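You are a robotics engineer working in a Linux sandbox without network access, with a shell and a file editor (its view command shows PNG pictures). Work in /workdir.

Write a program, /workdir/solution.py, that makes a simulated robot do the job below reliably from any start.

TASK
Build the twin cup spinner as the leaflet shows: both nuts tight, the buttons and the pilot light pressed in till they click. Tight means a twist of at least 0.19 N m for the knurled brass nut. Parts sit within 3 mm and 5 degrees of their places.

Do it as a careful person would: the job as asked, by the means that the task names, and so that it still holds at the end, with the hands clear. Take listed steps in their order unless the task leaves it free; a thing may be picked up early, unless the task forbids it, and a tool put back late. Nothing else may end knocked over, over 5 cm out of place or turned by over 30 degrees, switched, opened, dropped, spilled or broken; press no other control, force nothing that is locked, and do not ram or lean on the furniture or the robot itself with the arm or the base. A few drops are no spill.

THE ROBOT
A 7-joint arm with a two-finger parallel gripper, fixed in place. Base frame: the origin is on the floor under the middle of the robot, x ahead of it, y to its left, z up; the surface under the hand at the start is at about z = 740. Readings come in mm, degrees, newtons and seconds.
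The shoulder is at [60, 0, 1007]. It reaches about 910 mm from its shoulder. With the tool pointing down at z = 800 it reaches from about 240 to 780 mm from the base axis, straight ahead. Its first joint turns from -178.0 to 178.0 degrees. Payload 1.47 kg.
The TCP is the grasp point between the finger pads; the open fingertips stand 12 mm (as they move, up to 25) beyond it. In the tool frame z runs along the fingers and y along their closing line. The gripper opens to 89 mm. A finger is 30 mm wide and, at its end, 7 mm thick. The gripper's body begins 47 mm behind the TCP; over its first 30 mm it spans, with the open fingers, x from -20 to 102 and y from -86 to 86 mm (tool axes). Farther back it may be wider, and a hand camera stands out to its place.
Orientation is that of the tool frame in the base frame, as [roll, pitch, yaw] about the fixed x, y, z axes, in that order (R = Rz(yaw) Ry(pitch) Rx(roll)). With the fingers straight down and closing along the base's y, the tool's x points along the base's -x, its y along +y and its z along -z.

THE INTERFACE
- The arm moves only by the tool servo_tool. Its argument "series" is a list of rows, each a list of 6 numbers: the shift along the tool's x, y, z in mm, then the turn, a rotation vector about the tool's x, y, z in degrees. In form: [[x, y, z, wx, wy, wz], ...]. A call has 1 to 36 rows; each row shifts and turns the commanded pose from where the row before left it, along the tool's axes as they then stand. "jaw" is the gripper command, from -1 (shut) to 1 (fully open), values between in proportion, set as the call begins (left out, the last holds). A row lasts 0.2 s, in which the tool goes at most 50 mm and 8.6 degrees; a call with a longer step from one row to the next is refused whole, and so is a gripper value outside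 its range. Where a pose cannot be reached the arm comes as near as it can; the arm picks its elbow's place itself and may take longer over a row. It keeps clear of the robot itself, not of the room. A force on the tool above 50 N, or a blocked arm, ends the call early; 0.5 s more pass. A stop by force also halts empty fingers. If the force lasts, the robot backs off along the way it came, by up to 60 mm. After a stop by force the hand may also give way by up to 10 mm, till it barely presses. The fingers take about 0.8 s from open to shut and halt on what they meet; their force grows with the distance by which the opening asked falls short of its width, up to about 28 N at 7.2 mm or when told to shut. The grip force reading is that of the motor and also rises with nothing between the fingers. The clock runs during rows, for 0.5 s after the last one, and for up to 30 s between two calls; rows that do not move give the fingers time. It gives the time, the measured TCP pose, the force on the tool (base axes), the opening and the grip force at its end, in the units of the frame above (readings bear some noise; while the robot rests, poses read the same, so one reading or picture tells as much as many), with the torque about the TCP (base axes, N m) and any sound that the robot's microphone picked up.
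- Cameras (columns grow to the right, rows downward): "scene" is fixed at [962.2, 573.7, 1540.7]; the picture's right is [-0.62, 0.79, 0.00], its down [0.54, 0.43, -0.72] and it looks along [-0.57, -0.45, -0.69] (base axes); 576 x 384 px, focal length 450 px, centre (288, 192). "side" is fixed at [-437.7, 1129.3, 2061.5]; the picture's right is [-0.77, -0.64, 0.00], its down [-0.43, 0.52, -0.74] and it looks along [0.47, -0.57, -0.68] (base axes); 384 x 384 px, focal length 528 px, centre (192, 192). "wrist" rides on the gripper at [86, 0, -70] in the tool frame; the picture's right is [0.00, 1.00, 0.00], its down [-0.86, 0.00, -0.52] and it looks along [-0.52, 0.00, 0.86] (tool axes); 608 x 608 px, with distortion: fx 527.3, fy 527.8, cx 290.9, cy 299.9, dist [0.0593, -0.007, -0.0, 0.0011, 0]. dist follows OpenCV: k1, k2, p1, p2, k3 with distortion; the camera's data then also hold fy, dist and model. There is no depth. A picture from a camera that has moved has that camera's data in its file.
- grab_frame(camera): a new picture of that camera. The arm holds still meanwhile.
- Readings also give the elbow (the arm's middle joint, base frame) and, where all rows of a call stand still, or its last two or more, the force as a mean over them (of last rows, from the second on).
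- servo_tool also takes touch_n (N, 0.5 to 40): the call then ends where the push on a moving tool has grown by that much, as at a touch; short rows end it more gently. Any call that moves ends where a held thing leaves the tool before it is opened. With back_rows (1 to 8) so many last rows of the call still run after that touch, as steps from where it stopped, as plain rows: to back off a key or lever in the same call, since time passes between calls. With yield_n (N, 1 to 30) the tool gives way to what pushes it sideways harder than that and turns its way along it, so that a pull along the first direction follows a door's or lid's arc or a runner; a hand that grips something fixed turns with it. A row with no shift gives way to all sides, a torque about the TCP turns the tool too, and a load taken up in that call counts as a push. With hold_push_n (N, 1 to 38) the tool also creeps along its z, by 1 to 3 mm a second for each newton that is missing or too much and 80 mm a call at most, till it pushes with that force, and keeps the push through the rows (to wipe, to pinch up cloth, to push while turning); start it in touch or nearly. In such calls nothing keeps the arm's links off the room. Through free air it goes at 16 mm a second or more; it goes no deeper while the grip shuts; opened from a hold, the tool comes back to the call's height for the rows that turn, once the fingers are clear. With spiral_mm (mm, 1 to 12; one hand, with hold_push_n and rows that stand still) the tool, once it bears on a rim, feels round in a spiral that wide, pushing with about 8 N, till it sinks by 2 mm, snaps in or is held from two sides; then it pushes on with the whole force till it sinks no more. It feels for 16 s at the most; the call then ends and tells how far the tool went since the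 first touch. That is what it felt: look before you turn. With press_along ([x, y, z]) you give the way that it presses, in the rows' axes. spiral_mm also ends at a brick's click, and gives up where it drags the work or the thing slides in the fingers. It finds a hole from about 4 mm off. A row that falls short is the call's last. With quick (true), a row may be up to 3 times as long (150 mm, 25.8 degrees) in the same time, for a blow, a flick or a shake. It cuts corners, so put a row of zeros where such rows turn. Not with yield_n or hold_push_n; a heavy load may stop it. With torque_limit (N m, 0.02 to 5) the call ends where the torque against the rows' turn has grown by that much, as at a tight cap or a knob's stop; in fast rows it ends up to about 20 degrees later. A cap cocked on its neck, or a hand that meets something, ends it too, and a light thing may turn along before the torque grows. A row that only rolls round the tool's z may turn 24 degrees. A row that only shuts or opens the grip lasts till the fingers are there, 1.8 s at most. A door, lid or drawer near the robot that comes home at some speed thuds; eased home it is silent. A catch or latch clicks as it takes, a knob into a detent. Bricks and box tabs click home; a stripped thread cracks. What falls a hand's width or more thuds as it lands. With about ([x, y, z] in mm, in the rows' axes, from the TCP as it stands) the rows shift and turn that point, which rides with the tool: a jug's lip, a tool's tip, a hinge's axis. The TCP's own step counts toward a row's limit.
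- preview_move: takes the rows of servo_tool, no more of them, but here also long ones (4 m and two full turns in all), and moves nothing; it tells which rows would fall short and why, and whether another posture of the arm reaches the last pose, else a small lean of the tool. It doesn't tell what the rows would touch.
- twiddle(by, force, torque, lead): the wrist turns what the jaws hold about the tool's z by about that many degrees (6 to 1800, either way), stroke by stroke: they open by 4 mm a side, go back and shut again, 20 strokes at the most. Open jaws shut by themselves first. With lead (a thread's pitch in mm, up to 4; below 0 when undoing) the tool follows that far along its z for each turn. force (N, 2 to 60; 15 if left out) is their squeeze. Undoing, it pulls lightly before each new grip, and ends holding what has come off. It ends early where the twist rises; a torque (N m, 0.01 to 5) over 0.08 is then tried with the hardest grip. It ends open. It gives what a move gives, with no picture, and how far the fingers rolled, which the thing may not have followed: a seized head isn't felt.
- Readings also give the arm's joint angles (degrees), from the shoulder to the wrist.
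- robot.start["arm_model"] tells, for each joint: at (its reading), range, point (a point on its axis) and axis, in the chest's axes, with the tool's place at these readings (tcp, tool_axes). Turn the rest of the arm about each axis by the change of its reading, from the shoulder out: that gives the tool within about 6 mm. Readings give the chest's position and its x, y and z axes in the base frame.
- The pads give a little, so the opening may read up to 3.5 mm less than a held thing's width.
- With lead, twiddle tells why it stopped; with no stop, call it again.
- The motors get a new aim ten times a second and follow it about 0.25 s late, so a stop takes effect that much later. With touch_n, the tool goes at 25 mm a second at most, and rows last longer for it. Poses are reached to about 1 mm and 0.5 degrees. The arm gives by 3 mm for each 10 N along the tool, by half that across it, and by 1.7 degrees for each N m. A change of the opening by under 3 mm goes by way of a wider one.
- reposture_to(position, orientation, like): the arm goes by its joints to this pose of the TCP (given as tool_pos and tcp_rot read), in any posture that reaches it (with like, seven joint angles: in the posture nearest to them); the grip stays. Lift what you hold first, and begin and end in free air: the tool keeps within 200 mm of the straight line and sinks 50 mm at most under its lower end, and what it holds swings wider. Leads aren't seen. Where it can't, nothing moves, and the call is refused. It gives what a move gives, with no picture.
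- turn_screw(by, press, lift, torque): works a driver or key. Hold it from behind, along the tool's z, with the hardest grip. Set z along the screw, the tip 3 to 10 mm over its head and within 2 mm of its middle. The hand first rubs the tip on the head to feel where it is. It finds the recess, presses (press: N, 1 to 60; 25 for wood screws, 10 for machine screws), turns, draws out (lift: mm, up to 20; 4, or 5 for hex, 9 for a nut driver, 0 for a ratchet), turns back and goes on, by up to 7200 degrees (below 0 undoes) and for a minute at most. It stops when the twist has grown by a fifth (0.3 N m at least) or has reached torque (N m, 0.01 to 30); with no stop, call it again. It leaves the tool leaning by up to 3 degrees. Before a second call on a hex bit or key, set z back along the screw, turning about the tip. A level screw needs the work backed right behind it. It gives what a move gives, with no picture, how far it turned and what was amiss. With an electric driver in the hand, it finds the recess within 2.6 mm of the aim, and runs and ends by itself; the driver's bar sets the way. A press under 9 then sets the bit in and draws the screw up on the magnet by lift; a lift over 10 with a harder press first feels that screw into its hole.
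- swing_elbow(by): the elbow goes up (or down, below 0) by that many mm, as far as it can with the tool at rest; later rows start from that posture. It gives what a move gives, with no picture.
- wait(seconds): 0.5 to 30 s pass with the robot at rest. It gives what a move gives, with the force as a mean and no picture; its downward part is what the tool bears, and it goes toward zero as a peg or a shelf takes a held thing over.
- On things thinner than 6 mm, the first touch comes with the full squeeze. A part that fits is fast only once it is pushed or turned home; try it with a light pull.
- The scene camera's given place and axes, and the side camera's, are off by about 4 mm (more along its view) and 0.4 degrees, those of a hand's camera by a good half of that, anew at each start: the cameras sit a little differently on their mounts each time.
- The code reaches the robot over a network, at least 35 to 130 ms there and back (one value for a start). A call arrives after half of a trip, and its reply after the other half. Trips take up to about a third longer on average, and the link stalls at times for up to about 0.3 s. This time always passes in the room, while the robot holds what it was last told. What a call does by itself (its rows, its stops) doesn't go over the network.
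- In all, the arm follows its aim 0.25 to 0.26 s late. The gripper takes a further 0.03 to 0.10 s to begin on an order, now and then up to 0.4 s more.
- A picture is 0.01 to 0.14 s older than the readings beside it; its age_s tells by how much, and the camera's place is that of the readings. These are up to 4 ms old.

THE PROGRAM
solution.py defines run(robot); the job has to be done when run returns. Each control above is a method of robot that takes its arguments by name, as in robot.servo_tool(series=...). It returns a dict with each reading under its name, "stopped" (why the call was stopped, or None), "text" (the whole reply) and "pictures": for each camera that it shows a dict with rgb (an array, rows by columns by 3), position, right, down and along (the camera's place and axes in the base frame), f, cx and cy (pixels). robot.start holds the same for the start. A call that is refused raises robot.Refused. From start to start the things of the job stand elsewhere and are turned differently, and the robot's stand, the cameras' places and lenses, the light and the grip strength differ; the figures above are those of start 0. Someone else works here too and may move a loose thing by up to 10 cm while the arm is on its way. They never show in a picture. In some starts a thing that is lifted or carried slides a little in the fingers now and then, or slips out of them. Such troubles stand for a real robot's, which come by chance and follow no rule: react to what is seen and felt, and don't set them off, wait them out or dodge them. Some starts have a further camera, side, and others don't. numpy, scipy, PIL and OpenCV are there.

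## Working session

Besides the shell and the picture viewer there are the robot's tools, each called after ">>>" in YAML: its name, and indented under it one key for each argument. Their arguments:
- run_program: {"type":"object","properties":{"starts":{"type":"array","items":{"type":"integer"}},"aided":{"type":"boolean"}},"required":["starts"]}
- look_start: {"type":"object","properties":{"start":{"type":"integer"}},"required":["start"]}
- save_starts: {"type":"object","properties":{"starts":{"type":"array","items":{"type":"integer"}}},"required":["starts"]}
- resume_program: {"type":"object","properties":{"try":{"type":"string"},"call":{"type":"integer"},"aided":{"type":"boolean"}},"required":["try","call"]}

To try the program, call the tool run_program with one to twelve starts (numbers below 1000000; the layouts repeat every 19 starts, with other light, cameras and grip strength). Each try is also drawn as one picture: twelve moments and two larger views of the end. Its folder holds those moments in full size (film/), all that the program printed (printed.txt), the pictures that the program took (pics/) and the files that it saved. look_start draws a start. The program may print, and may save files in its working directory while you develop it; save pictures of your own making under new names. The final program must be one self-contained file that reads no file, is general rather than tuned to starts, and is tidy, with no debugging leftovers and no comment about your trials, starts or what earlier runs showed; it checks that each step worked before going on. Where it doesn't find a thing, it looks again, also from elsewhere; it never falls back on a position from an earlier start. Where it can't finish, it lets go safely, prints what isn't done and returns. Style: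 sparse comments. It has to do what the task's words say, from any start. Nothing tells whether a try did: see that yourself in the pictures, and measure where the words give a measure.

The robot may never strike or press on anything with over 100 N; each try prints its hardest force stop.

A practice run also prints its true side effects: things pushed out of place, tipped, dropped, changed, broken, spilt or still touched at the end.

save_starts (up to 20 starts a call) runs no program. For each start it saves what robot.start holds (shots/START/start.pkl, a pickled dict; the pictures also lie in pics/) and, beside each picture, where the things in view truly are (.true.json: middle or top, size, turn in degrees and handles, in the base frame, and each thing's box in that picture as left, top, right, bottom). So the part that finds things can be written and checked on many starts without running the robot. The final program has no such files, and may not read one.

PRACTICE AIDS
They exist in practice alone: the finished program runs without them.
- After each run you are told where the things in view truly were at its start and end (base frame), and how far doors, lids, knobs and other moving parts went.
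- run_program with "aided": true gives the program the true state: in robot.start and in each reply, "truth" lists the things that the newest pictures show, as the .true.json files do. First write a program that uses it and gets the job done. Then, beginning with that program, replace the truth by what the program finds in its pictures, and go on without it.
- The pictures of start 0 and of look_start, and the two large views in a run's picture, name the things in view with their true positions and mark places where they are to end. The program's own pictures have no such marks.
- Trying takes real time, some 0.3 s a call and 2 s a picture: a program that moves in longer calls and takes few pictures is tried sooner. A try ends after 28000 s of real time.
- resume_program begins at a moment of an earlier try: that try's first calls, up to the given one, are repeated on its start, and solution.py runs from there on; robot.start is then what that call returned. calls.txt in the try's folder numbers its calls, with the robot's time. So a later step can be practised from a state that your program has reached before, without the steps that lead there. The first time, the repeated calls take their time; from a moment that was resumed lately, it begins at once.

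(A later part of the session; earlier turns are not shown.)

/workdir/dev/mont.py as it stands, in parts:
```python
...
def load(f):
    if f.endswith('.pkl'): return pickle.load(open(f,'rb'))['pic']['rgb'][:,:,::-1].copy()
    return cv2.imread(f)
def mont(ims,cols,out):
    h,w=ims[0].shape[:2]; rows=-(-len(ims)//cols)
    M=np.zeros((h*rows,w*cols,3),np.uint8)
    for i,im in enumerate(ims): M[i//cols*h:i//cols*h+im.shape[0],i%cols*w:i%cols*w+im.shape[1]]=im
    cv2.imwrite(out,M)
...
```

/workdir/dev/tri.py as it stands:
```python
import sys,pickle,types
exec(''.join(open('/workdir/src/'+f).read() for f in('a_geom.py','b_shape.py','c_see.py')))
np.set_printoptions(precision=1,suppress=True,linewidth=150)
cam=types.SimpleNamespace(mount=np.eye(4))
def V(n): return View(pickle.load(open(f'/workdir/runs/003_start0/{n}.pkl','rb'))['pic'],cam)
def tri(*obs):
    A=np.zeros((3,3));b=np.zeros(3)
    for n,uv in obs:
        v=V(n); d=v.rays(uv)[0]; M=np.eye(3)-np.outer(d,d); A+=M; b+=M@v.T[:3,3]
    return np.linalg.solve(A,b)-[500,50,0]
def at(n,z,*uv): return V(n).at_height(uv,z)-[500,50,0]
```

```bash
cd /workdir && cat src/a_geom.py src/b_shape.py src/c_see.py src/d_kin.py
```

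```text
"""Builds the twin cup spinner. Lengths are in mm, poses are 4 x 4 matrices."""
import itertools

import cv2
import numpy as np
from scipy.spatial.transform import Rotation

X, Y, Z = np.eye(3)
norm = np.linalg.norm


# ---------------------------------------------------------------- geometry

def unit(v):
    v = np.asarray(v, float)
    return v / np.maximum(norm(v, axis=-1, keepdims=True), 1e-9)


def turn(axis, degrees):
    return Rotation.from_rotvec(unit(axis) * np.radians(degrees)).as_matrix()


def pose(p=(0, 0, 0), R=None):
    T = np.eye(4)
    T[:3, 3] = p
    if R is not None:
        T[:3, :3] = R
    return T


def inv(T):
    return pose(-T[:3, :3].T @ T[:3, 3], T[:3, :3].T)


def apply(T, points):
    return np.asarray(points, float) @ T[:3, :3].T + T[:3, 3]


def shifted(T, d):
    return pose(T[:3, 3] + d, T[:3, :3])


def rotvec(R):
    return Rotation.from_matrix(R).as_rotvec()


def small_pose(d):
    return pose(d[:3], Rotation.from_rotvec(d[3:6]).as_matrix())


def angle(a, b):
    return float(np.degrees(np.arccos(np.clip(unit(a) @ unit(b), -1, 1))))


def swing(a, b):
    """The shortest turn that takes direction a to b."""
    axis = np.cross(a, b)
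    if norm(axis) < 1e-6:
        axis = np.cross(a, X if abs(unit(a)[0]) < 0.9 else Y)
    return turn(axis, angle(a, b))


def frame_yz(y, z):
    z = unit(z)
    y = unit(y - (y @ z) * z)
    return np.column_stack([np.cross(y, z), y, z])


def heading(v):
    return float(np.degrees(np.arctan2(v[1], v[0])))


def wrap(degrees):
    return (degrees + 180) % 360 - 180


def ramp(x, zero, one):
    return np.clip((x - zero) / (one - zero), 0, 1)


# ---------------------------------------------------------------- shapes

def box(xs, ys, zs, stuff):
    low, high = np.sort([xs, ys, zs], 1).T.astype(float)
    return dict(T=pose((low + high) / 2), half=(high - low) / 2, slope=None, stuff=stuff)


def rod(radius, span, stuff, at=(0, 0, 0), axis=Z):
    """A cylinder, or a cone for a pair of radii, over a span of its axis."""
    r0, r1 = np.broadcast_to(radius, 2)
    half = np.array([r0 + r1, r0 + r1, span[1] - span[0]]) / 2
    T = pose(np.array(at) + axis * np.mean(span), swing(Z, axis))
    return dict(T=T, half=half, slope=(r1 - r0) / (2 * half[2]), stuff=stuff)


def walls(at, half, thick, zs, stuff):
    (x, y), (a, b) = at, half
    return [side for s in (-1, 1) for side in (
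        box((x + s * a, x + s * (a - thick)), (y - b, y + b), zs, stuff),
        box((x - a + thick / 2, x + a - thick / 2), (y + s * b, y + s * (b - thick)), zs, stuff))]


class Shape:
    """A union of boxes and rods, with points along its edges and over its skin."""

    def __init__(self, solids, pitch):
        self.solids, self.pitch = solids, pitch
        self.R = np.array([s["T"][:3, :3] for s in solids])
        self.p = np.array([s["T"][:3, 3] for s in solids])
        self.half = np.array([s["half"] for s in solids])
        self.round = np.array([s["slope"] is not None for s in solids])
        self.slope = np.array([s["slope"] or 0.0 for s in solids])
        self.stuff = np.array([s["stuff"] for s in solids] + ["air"])
        self.edge, self.tangent, self.edge_of = self.gather(self.rims)
        self.skin, self.normal, self.skin_of = self.gather(self.faces, lift=0.1)
        self.cloud = np.vstack([self.edge, self.skin])
        self.radius = norm(self.cloud, axis=1).max()

    def steps(self, half, pitch=None):
        n = max(1, int(round(2 * half / (pitch or self.pitch))))
        return ((np.arange(n) + 0.5) / n * 2 - 1) * half

    def ring(self, radius, pitch=None):
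        a = self.steps(np.pi * max(radius, 2), pitch) / max(radius, 2)
        return np.column_stack([np.cos(a), np.sin(a), 0 * a])

    def rims(self, half, slope):
        if slope is not None:
            for z in (-half[2], half[2]):
                out = self.ring(half[0], min(self.pitch, half[0] / 2))
                yield out * (half[0] + slope * z) + z * Z, np.cross(Z, out)
            return
        for k, a, b in itertools.product(range(3), (-1, 1), (-1, 1)):
            along = np.eye(3)[k]
            yield np.outer(self.steps(half[k]), along) + np.roll([0, a, b], k) * half, along

    def faces(self, half, slope):
        pitch = 1.6 * self.pitch
        if slope is not None:
            out = self.ring(half[0], pitch)
            for z in self.steps(half[2], pitch):
                yield out * (half[0] + slope * z) + z * Z, unit(out - slope * Z)
            for s in (-1, 1):
                middle = (half[0] + slope * s * half[2]) / 2
                for r in middle + self.steps(middle, pitch):
                    yield self.ring(r, pitch) * r + s * half[2] * Z, s * Z
            return
        for k, s in itertools.product(range(3), (-1, 1)):
            spans = [[s * half[j]] if j == k else self.steps(half[j], pitch) for j in range(3)]
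            yield np.array(list(itertools.product(*spans))), s * np.eye(3)[k]

    def gather(self, source, lift=0.0):
        rows = [(apply(s["T"], p), np.broadcast_to(d, p.shape) @ s["T"][:3, :3].T, np.full(len(p), i))
                for i, s in enumerate(self.solids) for p, d in source(s["half"], s["slope"])]
        points, directions, owner = (np.concatenate(column) for column in zip(*rows))
        outside = self.distance(points + lift * directions) > (0.01 if lift else -0.1)
        return points[outside], directions[outside], owner[outside]

    def distance(self, points):
        """Signed distance of points from the shape."""
        local = (points[None] - self.p[:, None]) @ self.R
        d = np.abs(local) - self.half[:, None]
        rods = local[self.round]
        d[self.round, :, 0] = (norm(rods[..., :2], axis=2) - self.half[self.round, :1]
                               - self.slope[self.round, None] * np.clip(rods[..., 2], -self.half[self.round, 2:],
                                                                        self.half[self.round, 2:]))
        d[self.round, :, 1] = -1e3
        return (norm(np.maximum(d, 0), axis=2) + np.minimum(d.max(2), 0)).min(0)

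    def cast(self, eye, rays, shrink=0.0):
        """For each ray the distance to the first solid it meets, that solid (-1: none) and the face's axis."""
        o = (eye - self.p)[:, None] @ self.R
        d = rays @ self.R
        d[np.abs(d) < 1e-9] = 1e-9
        half = np.maximum(self.half - shrink, 1e-3)[:, None]
        near, far = (-np.sign(d) * half - o) / d, (np.sign(d) * half - o) / d
        k = self.round
        if k.any():
            o, d, slope = o[k], d[k], self.slope[k, None]
            r, dr = half[k, :, 0] + slope * o[..., 2], slope * d[..., 2]
            a = (d[..., :2] ** 2).sum(2) - dr ** 2
            b = (o[..., :2] * d[..., :2]).sum(2) - r * dr
            square = b * b - a * ((o[..., :2] ** 2).sum(2) - r * r)
            root = np.sqrt(np.maximum(square, 0))
            enter = np.where((a < 0) & (dr < 0), -1e9, (-b - root) / a)
            near[k, :, 0] = near[k, :, 1] = np.where(square < 0, 1e9, enter)
            far[k, :, 0] = far[k, :, 1] = np.where((a < 0) & (dr > 0), 1e8, (-b + root) / a)
        first = near.max(2)
        first[(first > far.min(2)) | (first < 0)] = 1e9
        solid, ray = first.argmin(0), np.arange(len(rays))
        depth = first[solid, ray]
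        return depth, np.where(depth < 1e9, solid, -1), near[solid, ray].argmax(1)

    def outline(self, eye, pixel):
        """The edges that show from the eye: points, tangents, the stuff on both sides and their solids."""
        rows = [(self.edge, self.tangent, self.edge_of)]
        for i in np.flatnonzero(self.round & (self.half[:, 2] > 0.3)):
            o, (r, _, h), slope = (eye - self.p[i]) @ self.R[i], self.half[i], self.slope[i]
            cosine = (r + slope * o[2]) / max(norm(o[:2]), 1e-6)
            for s in (-1, 1) if abs(cosine) < 1 else ():
                a = np.arctan2(o[1], o[0]) + s * np.arccos(cosine)
                out = np.array([np.cos(a), np.sin(a), 0])
                p = (r * out + np.outer(self.steps(h), Z + slope * out)) @ self.R[i].T + self.p[i]
                rows.append((p, np.tile(self.R[i] @ unit(Z + slope * out), (len(p), 1)), np.full(len(p), i)))
        points, tangents, owner = (np.concatenate(column) for column in zip(*rows))
        seen = self.cast(eye, unit(points - eye), 0.08)[0] > norm(points - eye, axis=1) - 0.3
        points, tangents, owner = points[seen], tangents[seen], owner[seen]
        rays = unit(points - eye)
        across = 1.5 * pixel * unit(np.cross(rays, tangents))
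        (d0, s0, f0), (d1, s1, f1) = (self.cast(eye, unit(rays + s * across)) for s in (-1, 1))
        sides = np.column_stack([self.stuff[s0], self.stuff[s1]])
        close = [self.stuff[self.cast(eye, unit(rays + s * across))[1]] for s in (-0.15, 0.15)]
        border = (sides[:, 0] != sides[:, 1]) & (close[0] != close[1])
        crease = (sides[:, 0] == sides[:, 1]) & np.isin(sides[:, 0], SHADED) & ((f0 != f1) | (np.abs(d0 - d1) > 6))
        real = border | crease
        return points[real], tangents[real], sides[real], owner[real]


SHADED = ["steel", "purple", "grey"]


# ---------------------------------------------------------------- pictures

def sample(image, uv):
    flat = np.ascontiguousarray(uv, np.float32).reshape(-1, uv.shape[-2], 2)
    out = cv2.remap(image, flat, None, cv2.INTER_LINEAR, borderMode=cv2.BORDER_REPLICATE)
    return out.reshape(uv.shape[:-1] + image.shape[2:])


class View:
    """A picture with its camera; the camera's mount corrects the place that comes with the picture."""

    def __init__(self, picture, camera, tool=None, width=None):
        self.rgb, self.camera, self.tool, self.width = picture["rgb"], camera, tool, width
        self.given = pose(picture["position"], frame_yz(np.array(picture["down"]), picture["along"]))
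        self.focal = np.array([picture["f"], picture.get("fy", picture["f"])])
        self.centre = np.array([picture["cx"], picture["cy"]])
        self.dist = np.array(picture.get("dist", np.zeros(5)), float)
        self.size = np.array(self.rgb.shape[1::-1])
        self.cache = {}

    @property
    def T(self):
        return self.given @ self.camera.mount

    def pixels(self, local):
        depth = np.maximum(local[..., 2], 5)
        x, y = np.clip(local[..., 0] / depth, -1.5, 1.5), np.clip(local[..., 1] / depth, -1.5, 1.5)
        k1, k2, p1, p2, k3 = self.dist
        r2 = x * x + y * y
        radial = 1 + r2 * (k1 + r2 * (k2 + r2 * k3))
        return np.stack([x * radial + 2 * p1 * x * y + p2 * (r2 + 2 * x * x),
                         y * radial + 2 * p2 * x * y + p1 * (r2 + 2 * y * y)], -1) * self.focal + self.centre

    def project(self, points):
        return self.pixels(apply(inv(self.T), points))

    def rays(self, uv):
        K = np.array([[self.focal[0], 0, self.centre[0]], [0, self.focal[1], self.centre[1]], [0, 0, 1]])
        xy = cv2.undistortPoints(np.array(uv, float).reshape(-1, 1, 2), K, self.dist)[:, 0]
        return unit(np.column_stack([xy, np.ones(len(xy))])) @ self.T[:3, :3].T

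    def at_height(self, uv, z):
        rays, eye = self.rays(uv), self.T[:3, 3]
        return eye + rays * ((z - eye[2]) / np.minimum(rays[:, 2], -0.05))[:, None]

    def smooth(self, sigma):
        if sigma not in self.cache:
            self.cache[sigma] = cv2.GaussianBlur(self.rgb.astype(np.float32), (0, 0), sigma)
        return self.cache[sigma]

    def shows(self, uv):
        return ((uv > 3) & (uv < self.size - 4)).all(-1)
# ---------------------------------------------------------------- the arm

class Kinematics:
    def __init__(self, start):
        model = start["arm_model"]
        chest = pose(start["chest position"], np.array(start["chest axes"], float).T)
        self.at = np.radians(model["at"])
        self.low, self.high = np.radians(model["range"]).T
        self.points = apply(chest, model["point"])
        self.axes = unit(np.array(model["axis"]) @ chest[:3, :3].T)
        axes = np.array(model["tool_axes"], float)
        self.tool = chest @ pose(model["tcp"], frame_yz(axes[1], axes[2]))

    def forward(self, q):
        """Tool poses, joint points and joint axes for rows of joint angles."""
        n = len(q)
        R, p = np.tile(np.eye(3), (n, 1, 1)), np.zeros((n, 3))
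        points, axes = np.zeros((n, 7, 3)), np.zeros((n, 7, 3))
        for j, (point, axis) in enumerate(zip(self.points, self.axes)):
            points[:, j], axes[:, j] = R @ point + p, R @ axis
            K = np.cross(np.eye(3), axis)
            a = (q[:, j] - self.at[j])[:, None, None]
            R = R @ (np.eye(3) + np.sin(a) * K + (1 - np.cos(a)) * (K @ K))
            p = points[:, j] - R @ point
        T = np.tile(np.eye(4), (n, 1, 1))
        T[:, :3, :3], T[:, :3, 3] = R, p
        return T @ self.tool, points, axes

    def elbow_up(self, goals):
        wrist = goals[:, :3, 3] - 245 * goals[:, :3, 2] - self.points[0]
        q = np.tile(np.radians([0.0, 10, 0, 105, 0, 65, 0]), (len(goals), 1))
        q[:, 0] = np.arctan2(wrist[:, 1], wrist[:, 0])
        D = self.forward(q)[0][:, :3, :3].transpose(0, 2, 1) @ goals[:, :3, :3]
        q[:, 6] = np.arctan2(D[:, 1, 0] - D[:, 0, 1], D[:, 0, 0] + D[:, 1, 1])
        return q

    def solve(self, goals, seed=None):
        """Joint angles for tool poses, and which of the poses are reached with room to spare."""
        goals = np.array(goals, float).reshape(-1, 4, 4)
        q = self.elbow_up(goals) if seed is None else np.array(np.broadcast_to(seed, (len(goals), 7)))
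        spare = np.radians([10, 10, 10, 24, 10, 10, 10])
        low, high = self.low + spare, self.high - np.radians(10)
        ease = np.array([1, 1, 0.35, 1, 1, 1, 1])
        for _ in range(22):
            T, points, axes = self.forward(q)
            miss = np.hstack([(goals[:, :3, 3] - T[:, :3, 3]) / 300,
                              rotvec(goals[:, :3, :3] @ T[:, :3, :3].transpose(0, 2, 1))])
            if np.abs(miss).max() < 5e-4:
                break
            J = np.concatenate([np.cross(axes, T[:, None, :3, 3] - points) / 300, axes], 2) * ease[:, None]
            step = (J @ np.linalg.solve(J.transpose(0, 2, 1) @ J + 2e-3 * np.eye(6), miss[..., None]))[..., 0] * ease
            step *= np.minimum(1, 0.5 / np.maximum(np.abs(step).max(1, keepdims=True), 1e-9))
            q = np.clip(q + step, low, high)
        return q, (np.abs(miss).max(1) < 4e-3) & (np.abs(q[:, 2]) < np.radians(60))
```

```bash
cd /workdir && cat dev/survey_prog.py dev/measure.py dev/mont.py dev/base.py layout.py; python3 layout.py | head -120
```

```text
"""Builds the twin cup spinner. Lengths are in mm, poses are 4 x 4 matrices."""
import itertools

import cv2
import numpy as np
from scipy.spatial.transform import Rotation

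X, Y, Z = np.eye(3)
norm = np.linalg.norm


# ---------------------------------------------------------------- geometry

def unit(v):
    v = np.asarray(v, float)
    return v / np.maximum(norm(v, axis=-1, keepdims=True), 1e-9)


def turn(axis, degrees):
    return Rotation.from_rotvec(unit(axis) * np.radians(degrees)).as_matrix()


def pose(p=(0, 0, 0), R=None):
    T = np.eye(4)
    T[:3, 3] = p
    if R is not None:
        T[:3, :3] = R
    return T


def inv(T):
    return pose(-T[:3, :3].T @ T[:3, 3], T[:3, :3].T)


def apply(T, points):
    return np.asarray(points, float) @ T[:3, :3].T + T[:3, 3]


def shifted(T, d):
    return pose(T[:3, 3] + d, T[:3, :3])


def rotvec(R):
    return Rotation.from_matrix(R).as_rotvec()


def small_pose(d):
    return pose(d[:3], Rotation.from_rotvec(d[3:6]).as_matrix())


def angle(a, b):
    return float(np.degrees(np.arccos(np.clip(unit(a) @ unit(b), -1, 1))))


def swing(a, b):
    """The shortest turn that takes direction a to b."""
    axis = np.cross(a, b)
    if norm(axis) < 1e-6:
        axis = np.cross(a, X if abs(unit(a)[0]) < 0.9 else Y)
    return turn(axis, angle(a, b))


def frame_yz(y, z):
    z = unit(z)
    y = unit(y - (y @ z) * z)
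    return np.column_stack([np.cross(y, z), y, z])


def heading(v):
    return float(np.degrees(np.arctan2(v[1], v[0])))


def wrap(degrees):
    return (degrees + 180) % 360 - 180


def ramp(x, zero, one):
    return np.clip((x - zero) / (one - zero), 0, 1)


# ---------------------------------------------------------------- the arm

class Kinematics:
    def __init__(self, start):
        model = start["arm_model"]
        chest = pose(start["chest position"], np.array(start["chest axes"], float).T)
        self.at = np.radians(model["at"])
        self.low, self.high = np.radians(model["range"]).T
        self.points = apply(chest, model["point"])
        self.axes = unit(np.array(model["axis"]) @ chest[:3, :3].T)
        axes = np.array(model["tool_axes"], float)
        self.tool = chest @ pose(model["tcp"], frame_yz(axes[1], axes[2]))

    def forward(self, q):
        """Tool poses, joint points and joint axes for rows of joint angles."""
        n = len(q)
        R, p = np.tile(np.eye(3), (n, 1, 1)), np.zeros((n, 3))
        points, axes = np.zeros((n, 7, 3)), np.zeros((n, 7, 3))
        for j, (point, axis) in enumerate(zip(self.points, self.axes)):
            points[:, j], axes[:, j] = R @ point + p, R @ axis
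            K = np.cross(np.eye(3), axis)
            a = (q[:, j] - self.at[j])[:, None, None]
            R = R @ (np.eye(3) + np.sin(a) * K + (1 - np.cos(a)) * (K @ K))
            p = points[:, j] - R @ point
        T = np.tile(np.eye(4), (n, 1, 1))
        T[:, :3, :3], T[:, :3, 3] = R, p
        return T @ self.tool, points, axes

    def elbow_up(self, goals):
        wrist = goals[:, :3, 3] - 245 * goals[:, :3, 2] - self.points[0]
        q = np.tile(np.radians([0.0, 10, 0, 105, 0, 65, 0]), (len(goals), 1))
        q[:, 0] = np.arctan2(wrist[:, 1], wrist[:, 0])
        D = self.forward(q)[0][:, :3, :3].transpose(0, 2, 1) @ goals[:, :3, :3]
        q[:, 6] = np.arctan2(D[:, 1, 0] - D[:, 0, 1], D[:, 0, 0] + D[:, 1, 1])
        return q

    def solve(self, goals, seed=None):
        """Joint angles for tool poses, and which of the poses are reached with room to spare."""
        goals = np.array(goals, float).reshape(-1, 4, 4)
        q = self.elbow_up(goals) if seed is None else np.array(np.broadcast_to(seed, (len(goals), 7)))
        spare = np.radians([10, 10, 10, 24, 10, 10, 10])
        low, high = self.low + spare, self.high - np.radians(10)
        ease = np.array([1, 1, 0.35, 1, 1, 1, 1])
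        for _ in range(22):
            T, points, axes = self.forward(q)
            miss = np.hstack([(goals[:, :3, 3] - T[:, :3, 3]) / 300,
                              rotvec(goals[:, :3, :3] @ T[:, :3, :3].transpose(0, 2, 1))])
            if np.abs(miss).max() < 5e-4:
                break
            J = np.concatenate([np.cross(axes, T[:, None, :3, 3] - points) / 300, axes], 2) * ease[:, None]
            step = (J @ np.linalg.solve(J.transpose(0, 2, 1) @ J + 2e-3 * np.eye(6), miss[..., None]))[..., 0] * ease
            step *= np.minimum(1, 0.5 / np.maximum(np.abs(step).max(1, keepdims=True), 1e-9))
            q = np.clip(q + step, low, high)
        return q, (np.abs(miss).max(1) < 4e-3) & (np.abs(q[:, 2]) < np.radians(60))


import pickle
def run(robot):
    K=Kinematics(robot.start)
    post=[x for x in robot.start['truth'] if x['name']=='roller post'][0]
    W=pose(post['centre'][:2]+[0],turn(Z,post['yaw']+90))@pose([170,-20,0])
    CAM_P=np.array([86.4,0.6,-70.1]); CAM_A=np.array([-0.5171,0,0.8559]); D=np.diag([1.,-1,-1])
    out=[]; seen={}
    robot.servo_tool(series=[[0,0,-20,0,0,0]]*3)
    for x,y in [(-130,-400),(-130,-200),(-130,0),(-130,220),(-130,440),(90,460),(90,290),(20,30),(40,-350)]:
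        t=apply(W,[x,y,750]); az=heading(t)
        G=[]
        for tilt in (31,25,37,20,43,12,50,5):
            R=turn(Z,az)@turn(Y,-tilt)@D
            G.append(pose(t-400*R@CAM_A-R@CAM_P,R))
        q,ok=K.solve(G); ok&=q[:,1]>-1.1; i=int(np.argmax(ok))
        try:
            r=robot.reposture_to(position=G[i][:3,3].tolist(),orientation=Rotation.from_matrix(G[i][:3,:3]).as_euler('xyz',degrees=True).tolist(),like=np.degrees(q[i]).tolist())
        except robot.Refused as e:
            print('refused',x,y,e); continue
        r=robot.wait(seconds=0.5)
        g=robot.grab_frame(camera='wrist')
        for u in g['truth']: seen[(u['name'],tuple(u['centre']))]=u
        out.append(dict(pic=g['pictures']['wrist'],p=r['tool_pos'],R=Rotation.from_euler('xyz',r['tcp_rot'],degrees=True).as_matrix(),q=r['joint angles'],want=np.degrees(q[i])))
    pickle.dump(dict(views=out,truth=list(seen.values()),W=W),open('survey.pkl','wb'))
exec(open('/workdir/dev/tri.py').read())
from scipy.optimize import least_squares
sys.path.insert(0,'/workdir/dev'); from mont import mont
NAMES='plate0 pock0 pock1 post0 rol0 rol1 arm0 arm1 hood0 nut0 but0 pil0 post1 pock2 sock0 rol2 arm2 pan0 mot0 mot1 mot3 tube0 nut1 pil1 plate1 pan1 arm3 pock3 plate2 hood1 tube1'.split()
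VS={n:V(n) for n in NAMES}
FM=np.zeros((608,608),np.uint8)
cv2.fillPoly(FM,[np.array([[0,430],[32,385],[84,385],[108,490],[60,608],[0,608]]),np.array([[608,450],[566,385],[515,385],[490,490],[540,608],[608,608]])],1)
def match(shape,T,v,reach):
    C=inv(v.T)@T; eye=inv(C)[:3,3]
    P,t,sides,own=shape.outline(eye,1/v.focal[0])
    uv=v.pixels(apply(C,P)); tt=unit(v.pixels(apply(C,P+.1*t))-uv); n=np.column_stack([-tt[:,1],tt[:,0]])
    ok=v.shows(uv)&(apply(C,P)[:,2]>30); ok[ok]&=FM[uv[ok,1].astype(int),uv[ok,0].astype(int)]==0
    P,uv,n,tt,sides,own=P[ok],uv[ok],n[ok],tt[ok],sides[ok],own[ok]
    if len(P)==0: return None
    s=np.arange(-reach-1,reach+1.1,.5)
    prof=sum(sample(v.smooth(.8),uv[:,None]+k*tt[:,None]+s[:,None]*n[:,None]) for k in(-1.5,0,1.5))/3
    d=prof[:,2:]-prof[:,:-2]; g=norm(d,axis=2); s=s[1:-1]
    dark=np.isin(sides,['black','hole']); pol=dark[:,0]*1.-dark[:,1]
    g[d.sum(2)*pol[:,None]<0]=0
    peak=np.zeros_like(g,bool); peak[:,1:-1]=(g[:,1:-1]>=g[:,2:])&(g[:,1:-1]>g[:,:-2])
    sc=g*peak*np.exp(-(s/reach)**2*1.5); k=sc.argmax(1); r=np.arange(len(k)); ok=sc[r,k]>3; k=np.clip(k,1,len(s)-2)
    a,b,c=g[r,k-1],g[r,k],g[r,k+1]; off=s[k]+.25*(a-c)/np.minimum(a-2*b+c,-1e-6)
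    loc=np.einsum('ni,nij->nj',P-shape.p[own],shape.R[own]); h=shape.half[own].copy(); h[:,:2]+=(shape.slope[own]*loc[:,2])[:,None]
    return dict(v=v,loc=(loc/h)[ok],own=own[ok],q=(uv+off[:,None]*n)[ok],n=n[ok])
def pts(sol,m):
    o=m['own']; half=np.array([s['half'] for s in sol])[o]; Ts=np.array([s['T'] for s in sol])[o]; sl=np.array([s['slope'] or 0 for s in sol])[o]
    half[:,:2]+=(sl*m['loc'][:,2]*half[:,2])[:,None]
    return np.einsum('nij,nj->ni',Ts[:,:3,:3],m['loc']*half)+Ts[:,:3,3]
def adjust(make,par,insts,pitch,free=(1,1,1,1,1,1),calib=False,reaches=(8,5,3,2,2),prior=3):
    """insts: list of [T, view names]"""
    keys=list(par); p0=np.array([par[k] for k in keys],float); p=p0.copy()
    for reach in reaches:
        sh=Shape(make(**dict(zip(keys,p))),pitch)
        ms=[(i,match(sh,T,VS[n],reach)) for i,(T,ns) in enumerate(insts) for n in ns.split()]; ms=[m for m in ms if m[1]]
        def res(x):
            sol=make(**dict(zip(keys,x[:len(p)]))); M=cam.mount@small_pose(x[-6:]*calib); out=[(x[:len(p)]-p0)/prior,x[len(p):]*1e-2]
            Ts=[T@small_pose(x[len(p)+6*i:][:6]*free) for i,(T,_) in enumerate(insts)]
            for i,m in ms: out.append(((m['v'].pixels(apply(inv(m['v'].given@M)@Ts[i],pts(sol,m)))-m['q'])*m['n']).sum(1))
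            return np.concatenate(out)
        r=least_squares(res,np.r_[p,np.zeros(6*len(insts)+6)],loss='cauchy',f_scale=max(.5,reach/4),x_scale='jac',max_nfev=12); x=r.x
        p=x[:len(p)]; cam.mount=cam.mount@small_pose(x[-6:]*calib)
        for i in range(len(insts)): insts[i][0]=insts[i][0]@small_pose(x[len(p)+6*i:][:6]*free)
    print('med',np.median(np.abs(r.fun)).round(2),len(r.fun),{k:round(float(a),1) for k,a in zip(keys,p)})
    for T,_ in insts: print('  ',T[:3,3],Rotation.from_matrix(T[:3,:3]).as_euler('xyz',degrees=True))
    return Shape(make(**dict(zip(keys,p))),pitch)
def overlay(sh,T,n,size=450,crop=None):
    v=VS[n] if isinstance(n,str) else n; C=inv(v.T)@T; P=sh.outline(inv(C)[:3,3],1/v.focal[0])[0]; uv=v.pixels(apply(C,P)); uv=uv[v.shows(uv)]
    c=(uv.min(0)+uv.max(0))/2; h=(uv.max(0)-uv.min(0)).max()/2+10; k=size/2/h
    im=cv2.warpAffine((255*(v.rgb[:,:,::-1]/255)**.7).astype(np.uint8),np.array([[k,0,k*(h-c[0])],[0,k,k*(h-c[1])]]),(size,size),flags=cv2.INTER_CUBIC)
    for u in (uv-c+h)*k: cv2.circle(im,tuple((u*16).astype(int)),12,(255,255,0),-1,cv2.LINE_AA,4)
    return im
try: cam.mount=np.load('/workdir/dev/mount0.npy')
except Exception: pass
import sys,pickle,numpy as np,cv2
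def load(f):
    if f.endswith('.pkl'): return pickle.load(open(f,'rb'))['pic']['rgb'][:,:,::-1].copy()
    return cv2.imread(f)
def mont(ims,cols,out):
    h,w=ims[0].shape[:2]; rows=-(-len(ims)//cols)
    M=np.zeros((h*rows,w*cols,3),np.uint8)
    for i,im in enumerate(ims): M[i//cols*h:i//cols*h+im.shape[0],i%cols*w:i%cols*w+im.shape[1]]=im
    cv2.imwrite(out,M)
if __name__=='__main__':
    mont([load(f) for f in sys.argv[3:]],int(sys.argv[2]),sys.argv[1])
import numpy as np, pickle
from scipy.spatial.transform import Rotation as Rot
CAM_P=np.array([86.4,0.6,-70.1]); CAM_A=np.array([-0.5171,0,0.8559])
def rz(a): return Rot.from_euler('z',a,degrees=True).as_matrix()
def ry(a): return Rot.from_euler('y',a,degrees=True).as_matrix()
def rx(a): return Rot.from_euler('x',a,degrees=True).as_matrix()
DOWN=np.diag([-1.,1,-1])
class Arm:
    def __init__(s,robot):
        s.r=robot; s.last=robot.start; s.n=0
    @property
    def p(s): return np.array(s.last['tool_pos'],float)
    @property
    def R(s): return Rot.from_euler('xyz',s.last['tcp_rot'],degrees=True).as_matrix()
    def rows(s,p,R,step=45,turn=8):
        p0,R0=s.p,s.R
        w=Rot.from_matrix(R0.T@R).as_rotvec()
        n=int(max(1,np.ceil(np.linalg.norm(p-p0)/step),np.ceil(np.degrees(np.linalg.norm(w))/turn)))
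        out=[]
        for i in range(n):
            Ri=R0@Rot.from_rotvec(w*i/n).as_matrix()
            out.append(list(Ri.T@(p-p0)/n)+list(np.degrees(w)/n))
        return out
    def go(s,p,R=None,step=45,turn=8,**kw):
        R=s.R if R is None else R
        rows=s.rows(np.array(p,float),R,step,turn)
        for i in range(0,len(rows),36):
            s.last=s.r.servo_tool(series=rows[i:i+36],**kw)
            if s.last['stopped']: print('STOP',s.last['stopped']); break
        return s.last
    def look(s,target,dist,az,tilt,name=None):
        R=rz(az)@ry(-(tilt-31.14))@DOWN
        p=np.array(target,float)-dist*R@CAM_A-R@CAM_P
        s.go(p,R)
        print('look',name,p.round(),s.p,s.last['joint angles'])
        return s.snap(name)
    def snap(s,name=None,cam='wrist'):
        g=s.r.grab_frame(camera=cam)
        s.n+=1
        pic=g['pictures'][cam]
        pickle.dump(dict(pic=pic,p=s.p,R=s.R),open(f'{name or s.n}.pkl','wb'))
        return g
import json,pickle,numpy as np
for s in range(19):
    d=pickle.load(open(f'shots/{s}/start.pkl','rb'))
    t=json.load(open(f'shots/{s}/pics/000_scene.true.json'))['things']
    posts=[x for x in t if x['name']=='roller post']
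    a=np.radians(posts[0]['yaw']+90); R=np.array([[np.cos(a),-np.sin(a)],[np.sin(a),np.cos(a)]])
    o=np.array(posts[0]['centre'][:2])-R@np.array([330,70])+R@np.array([500,50])
    out=f"{s:2d} o={o.round()} a={np.degrees(a):.0f} n={len(t)} "
    for x in sorted(t,key=lambda x:x['name']):
        if x['name'] in('roller','roller post','spacer tube','orange foam arm'): continue
        p=R.T@(np.array(x['centre'][:2])-o)
        out+=f" {x['name'].split()[-1]}({p[0]:.0f},{p[1]:.0f},{x['centre'][2]:.0f} y{(x['yaw']-np.degrees(a)+180)%360-180:.0f} t{x['tilt']} r{np.hypot(*x['centre'][:2]):.0f})"
    print(out)
 0 o=[500.  50.] a=0 n=16  pan(-199,-232,760 y-1 t0 r352) pan(-174,-396,760 y-54 t0 r475) motor(-162,468,766 y-179 t0 r619) motor(-195,385,778 y-66 t0 r531) nut(147,256,747 y119 t0 r716) hood(47,448,798 y-21 t5 r740)
 1 o=[500. -50.] a=0 n=16  pan(-214,-177,759 y-89 t25 r365) pan(-124,-452,755 y-19 t10 r627) motor(114,361,778 y-70 t0 r688) motor(-163,471,766 y162 t0 r539) nut(-224,331,753 y86 t90 r394) hood(0,218,801 y-90 t0 r527)
 2 o=[459. 318.] a=45 n=16  pan(-198,-347,760 y-105 t0 r569) pan(-146,-447,754 y-179 t13 r680) motor(106,334,778 y-90 t0 r696) motor(29,461,771 y173 t90 r683) nut(-122,419,759 y44 t0 r534) hood(-0,218,801 y-90 t0 r562)
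 3 o=[389. 389.] a=45 n=16  pan(-183,-184,760 y-90 t0 r411) pan(-49,-466,754 y51 t7 r684) motor(-150,447,766 y85 t0 r600) motor(-29,376,778 y2 t0 r642) nut(120,430,750 y-20 t32 r796) hood(-0,218,801 y-90 t0 r592)
 4 o=[353. 424.] a=45 n=16  pan(-188,-198,760 y47 t0 r391) pan(-185,-429,758 y-129 t12 r526) motor(58,465,763 y-174 t90 r797) motor(-34,443,772 y-174 t19 r713) nut(-195,461,747 y-103 t0 r622) hood(-0,218,801 y-90 t0 r611)
 5 o=[500.   0.] a=0 n=16  pan(-182,-189,760 y6 t0 r370) pan(-137,-369,760 y141 t0 r518) motor(104,354,778 y-176 t0 r700) motor(-161,450,766 y21 t0 r563) nut(31,460,747 y140 t0 r703) hood(24,218,801 y-94 t0 r568)
 6 o=[424. 424.] a=45 n=16  pan(-195,-126,760 y-56 t0 r424) pan(-197,-428,758 y-62 t13 r588) motor(175,282,766 y-17 t0 r825) motor(-155,459,763 y179 t90 r639) nut(-219,144,750 y71 t32 r407) hood(-0,218,801 y-90 t0 r638)
 7 o=[424. 353.] a=45 n=16  pan(-175,-135,760 y-86 t0 r418) pan(-152,-372,760 y-111 t0 r580) motor(-45,475,766 y148 t0 r659) motor(173,288,766 y-165 t0 r761) nut(53,306,759 y152 t0 r655) hood(0,219,801 y-90 t0 r575)
 8 o=[500. 100.] a=0 n=16  pan(-128,-446,755 y156 t11 r508) pan(-13,-450,754 y-168 t11 r600) motor(33,352,778 y23 t0 r699) motor(-91,459,766 y-141 t0 r693) nut(-50,380,759 y79 t0 r658) hood(-37,231,801 y83 t0 r569)
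 9 o=[389. 460.] a=45 n=16  pan(-186,-216,760 y-171 t0 r447) pan(-151,-340,760 y-90 t0 r535) motor(-149,477,766 y127 t0 r694) motor(106,303,778 y-64 t0 r790) nut(-207,348,759 y-39 t0 r560) hood(-0,218,801 y-90 t0 r657)
10 o=[495. 424.] a=45 n=16  pan(-183,-230,760 y107 t0 r544) pan(-120,-365,760 y86 t0 r674) motor(179,299,766 y-30 t0 r865) motor(-1,422,778 y91 t0 r748) nut(-61,456,747 y-74 t0 r715) hood(-0,218,801 y-90 t0 r671)
11 o=[424. 495.] a=45 n=16  pan(-115,-455,755 y-77 t9 r671) pan(-193,-395,760 y-86 t0 r572) motor(61,407,778 y12 t0 r845) motor(-116,451,766 y-39 t0 r732) nut(142,296,749 y-64 t29 r864) hood(-0,218,801 y-90 t0 r703)
12 o=[530. 389.] a=45 n=16  pan(-180,-208,760 y-81 t0 r562) pan(-174,-391,760 y93 t0 r684) motor(-142,358,778 y97 t0 r570) motor(-96,455,766 y174 t0 r658) nut(157,317,747 y126 t0 r836) hood(10,239,801 y92 t0 r674)
13 o=[424. 424.] a=45 n=16  pan(-168,-146,760 y94 t0 r456) pan(-151,-365,760 y-135 t0 r579) motor(-50,454,766 y10 t0 r713) motor(-87,258,778 y28 t0 r574) nut(-209,448,747 y-110 t0 r594) hood(163,340,798 y-119 t5 r835)
14 o=[530. 460.] a=45 n=16  pan(-161,-204,760 y-6 t0 r596) pan(-188,-312,760 y159 t0 r627) motor(85,422,778 y18 t0 r869) motor(-59,483,766 y74 t0 r774) nut(-145,318,759 y-78 t0 r616) hood(10,232,801 y92 t0 r733)
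15 o=[459. 389.] a=45 n=16  pan(-184,-223,760 y119 t0 r497) pan(-162,-404,760 y91 t0 r631) motor(162,341,766 y-108 t0 r816) motor(-25,459,766 y-86 t0 r706) nut(84,431,749 y26 t29 r783) hood(-0,218,801 y-90 t0 r623)
16 o=[500.   0.] a=0 n=16  pan(-181,-168,760 y44 t0 r361) pan(-155,-442,756 y81 t11 r561) motor(39,245,778 y-34 t0 r592) motor(164,349,766 y53 t0 r750) nut(-231,140,752 y-93 t90 r303) hood(-126,506,766 y86 t90 r629)
17 o=[424. 424.] a=45 n=16  pan(-182,-124,760 y-140 t0 r436) pan(-158,-408,760 y43 t0 r601) motor(152,328,772 y107 t18 r820) motor(44,431,778 y75 t0 r775) nut(-224,342,753 y-94 t90 r508) hood(-0,218,801 y-90 t0 r638)
18 o=[500. -50.] a=0 n=16  pan(-197,-190,760 y-89 t0 r387) pan(-192,-429,758 y-6 t18 r569) motor(-101,483,766 y126 t0 r589) motor(75,352,778 y-83 t0 r649) nut(-226,155,747 y-144 t0 r293) hood(0,218,801 y-90 t0 r527)
```

View /workdir/start0/pics/000_scene.png

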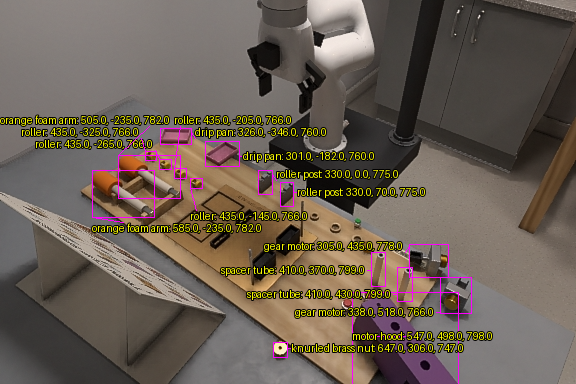

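View /workdir/start0/pics/000_wrist.png

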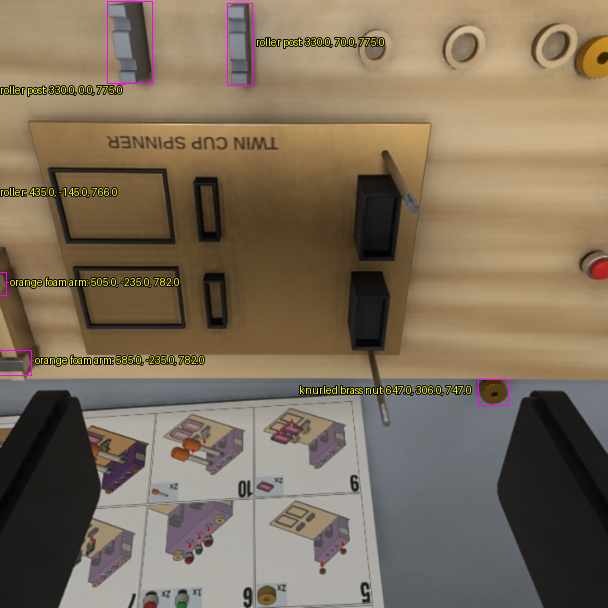

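```bash
cd /workdir && ls pics runs runs/002_start0 runs/003_start0 | head -150; cat dev/tri.py; cat shots/0/pics/000_scene.true.json | head -c 1500
```

```text
pics:
leaf.png
m1.png
m2.png
m3.png
m4.png
scenes_0.png
scenes_12.png
scenes_18.png
scenes_6.png
wrists_0.png
wrists_12.png
wrists_18.png
wrists_6.png

runs:
002_start0
003_start0
004_start0
005_start0
006_start0
006_start1
006_start2
006_start3
006_start4
006_start5
006_start6
006_start7
006_start8
006_start9

runs/002_start0:
calls.txt
film
film.png
leaf.pkl
leafL0.pkl
leafL1.pkl
leafL2.pkl
leafU0.pkl
leafU1.pkl
leafU2.pkl
pics
printed.txt
solution.py

runs/003_start0:
arm0.pkl
arm1.pkl
arm2.pkl
arm3.pkl
but0.pkl
calls.txt
film
film.png
hood0.pkl
hood1.pkl
mot0.pkl
mot1.pkl
mot2.pkl
mot3.pkl
nut0.pkl
nut1.pkl
pan0.pkl
pan1.pkl
pics
pil0.pkl
pil1.pkl
plate0.pkl
plate1.pkl
plate2.pkl
pock0.pkl
pock1.pkl
pock2.pkl
pock3.pkl
post0.pkl
post1.pkl
printed.txt
rol0.pkl
rol1.pkl
rol2.pkl
sock0.pkl
solution.py
tube0.pkl
tube1.pkl
import sys,pickle,types
exec(''.join(open('/workdir/src/'+f).read() for f in('a_geom.py','b_shape.py','c_see.py')))
np.set_printoptions(precision=1,suppress=True,linewidth=150)
cam=types.SimpleNamespace(mount=np.eye(4))
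def V(n): return View(pickle.load(open(f'/workdir/runs/003_start0/{n}.pkl','rb'))['pic'],cam)
def tri(*obs):
    A=np.zeros((3,3));b=np.zeros(3)
    for n,uv in obs:
        v=V(n); d=v.rays(uv)[0]; M=np.eye(3)-np.outer(d,d); A+=M; b+=M@v.T[:3,3]
    return np.linalg.solve(A,b)-[500,50,0]
def at(n,z,*uv): return V(n).at_height(uv,z)-[500,50,0]
{"time_s": 0.0, "things": [{"name": "motor hood", "centre": [547.0, 498.0, 798.0], "size": [53.0, 200.0, 98.0], "yaw": -21.0, "tilt": 5, "foot_top_z": [740.0, 857.0], "box": [352, 292, 458, 384]}, {"name": "gear motor", "centre": [338.0, 518.0, 766.0], "size": [76.0, 46.0, 52.0], "yaw": -179.0, "tilt": 0, "foot_top_z": [740.0, 792.0], "box": [440, 277, 471, 313]}, {"name": "spacer tube", "centre": [410.0, 430.0, 799.0], "size": [14.0, 13.0, 94.0], "yaw": -90.0, "tilt": 0, "foot_top_z": [752.0, 846.0], "box": [397, 267, 412, 301]}, {"name": "roller post", "centre": [330.0, 70.0, 775.0], "size": [10.0, 42.0, 46.0], "yaw": -90.0, "tilt": 0, "foot_top_z": [752.0, 798.0], "box": [280, 182, 293, 206]}, {"name": "roller", "centre": [435.0, -145.0, 766.0], "size": [18.0, 18.0, 27.0], "yaw": -154.0, "tilt": 90, "foot_top_z": [757.0, 775.0], "box": [190, 178, 202, 188]}, {"name": "roller", "centre": [435.0, -205.0, 766.0], "size": [18.0, 18.0, 27.0], "yaw": -154.0, "tilt": 90, "foot_top_z": [757.0, 775.0], "box": [174, 168, 186, 178]}, {"name": "drip pan", "centre": [301.0, -182.0, 760.0], "size": [80.0, 54.0, 16.0], "yaw": -1.0, "tilt": 0, "foot_top_z": [752.0, 768.0], "box": [205, 141, 239, 166]}, {"name": "orange foam arm", "centre": [585.0, -235.0, 782.0], "size": [47.0, 47.0, 210.0], "yaw": 90.0, "tilt": 90, "foot_top_z": [758.0, 806.0], "box": [92, 170, 154, 217]}, {"name": "gear motor", "centre": [305.0, 435.0, 778.0], "size": [76.0,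 46.0, 52.0], "yaw": -66.0, "tilt": 0, "foot_t
```

View /workdir/pics/leaf.png

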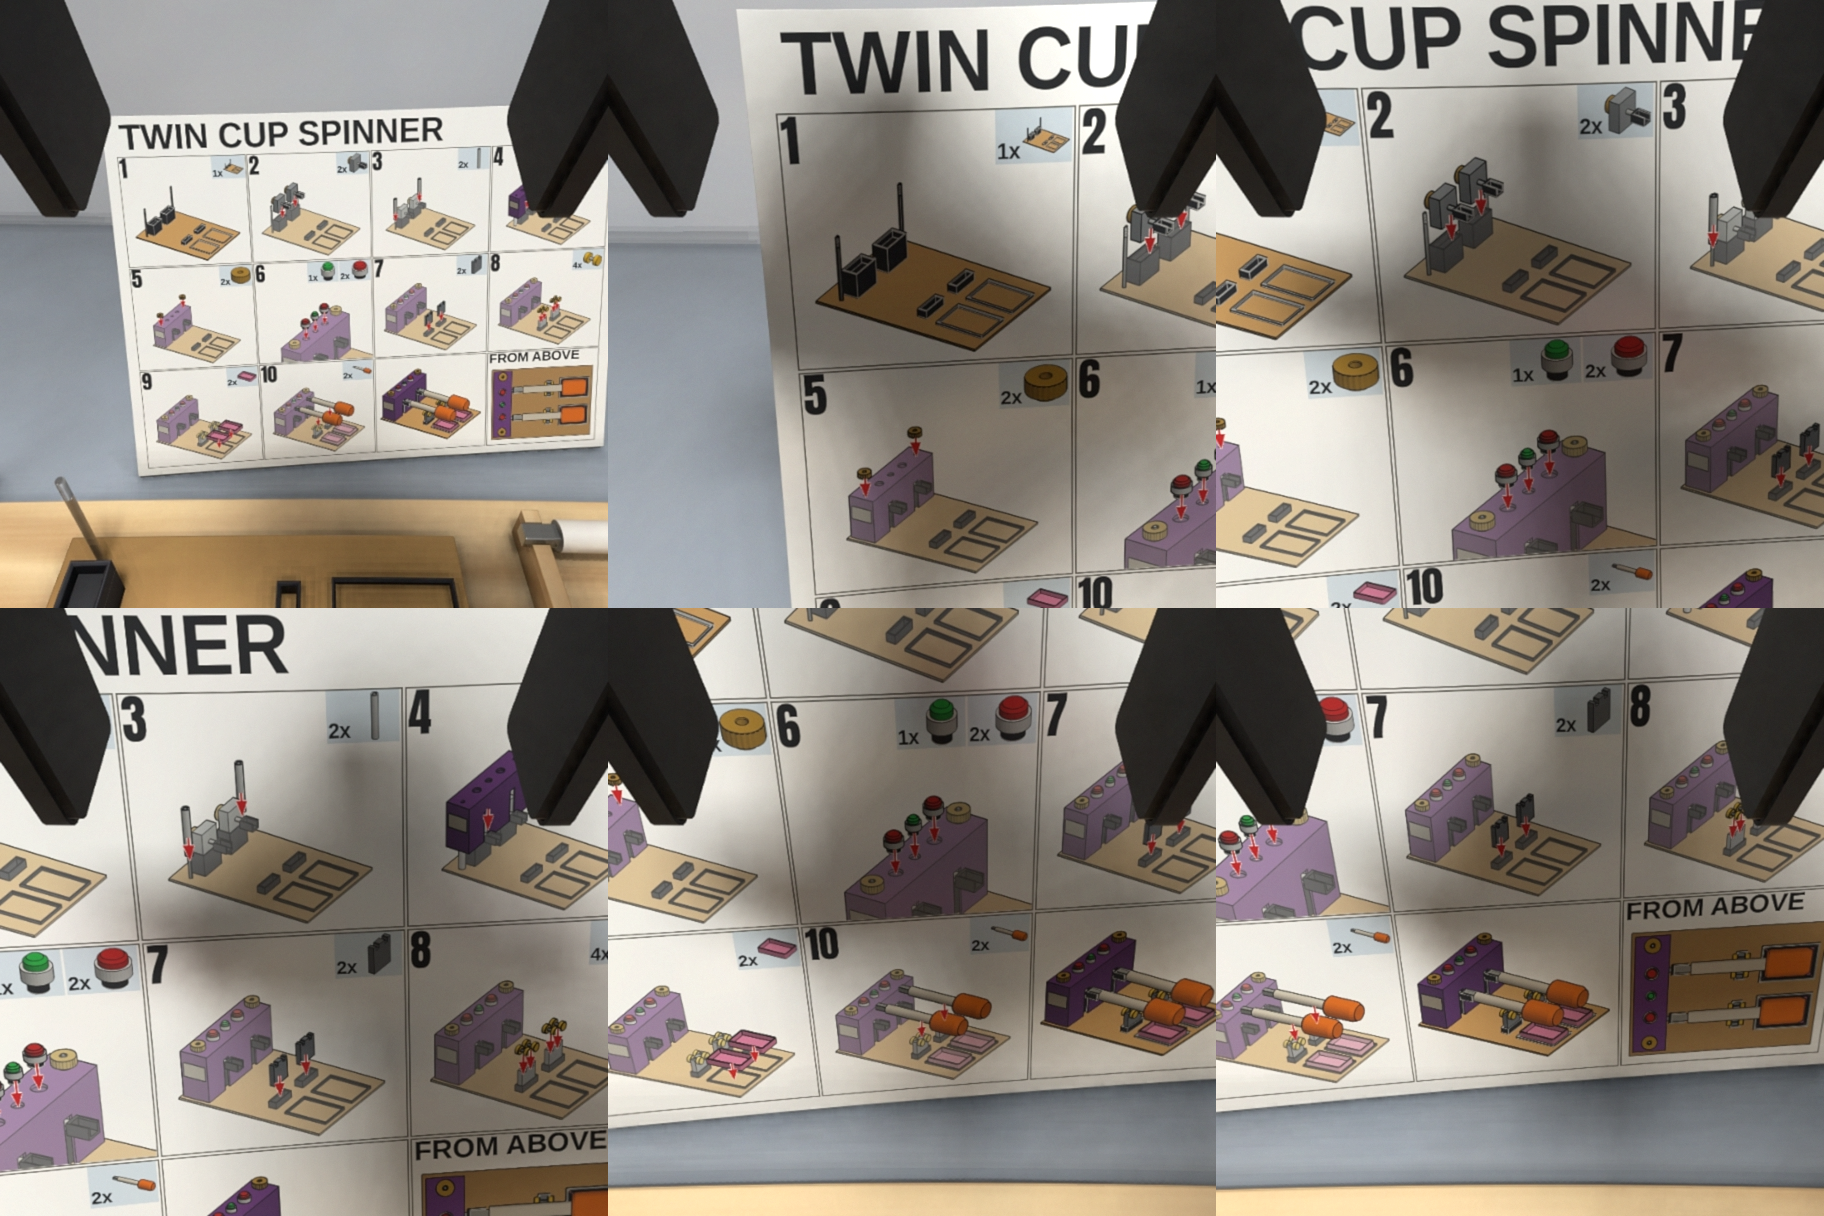

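```bash
cd /workdir && python3 - <<'E'
import pickle,sys,cv2,numpy as np
sys.path.insert(0,'dev'); from mont import mont
d=pickle.load(open('runs/006_start4/survey.pkl','rb'))
mont([v['pic']['rgb'][:,:,::-1] for v in d['views']],3,'pics/m1.png')
E
```

```text
(no output)
```

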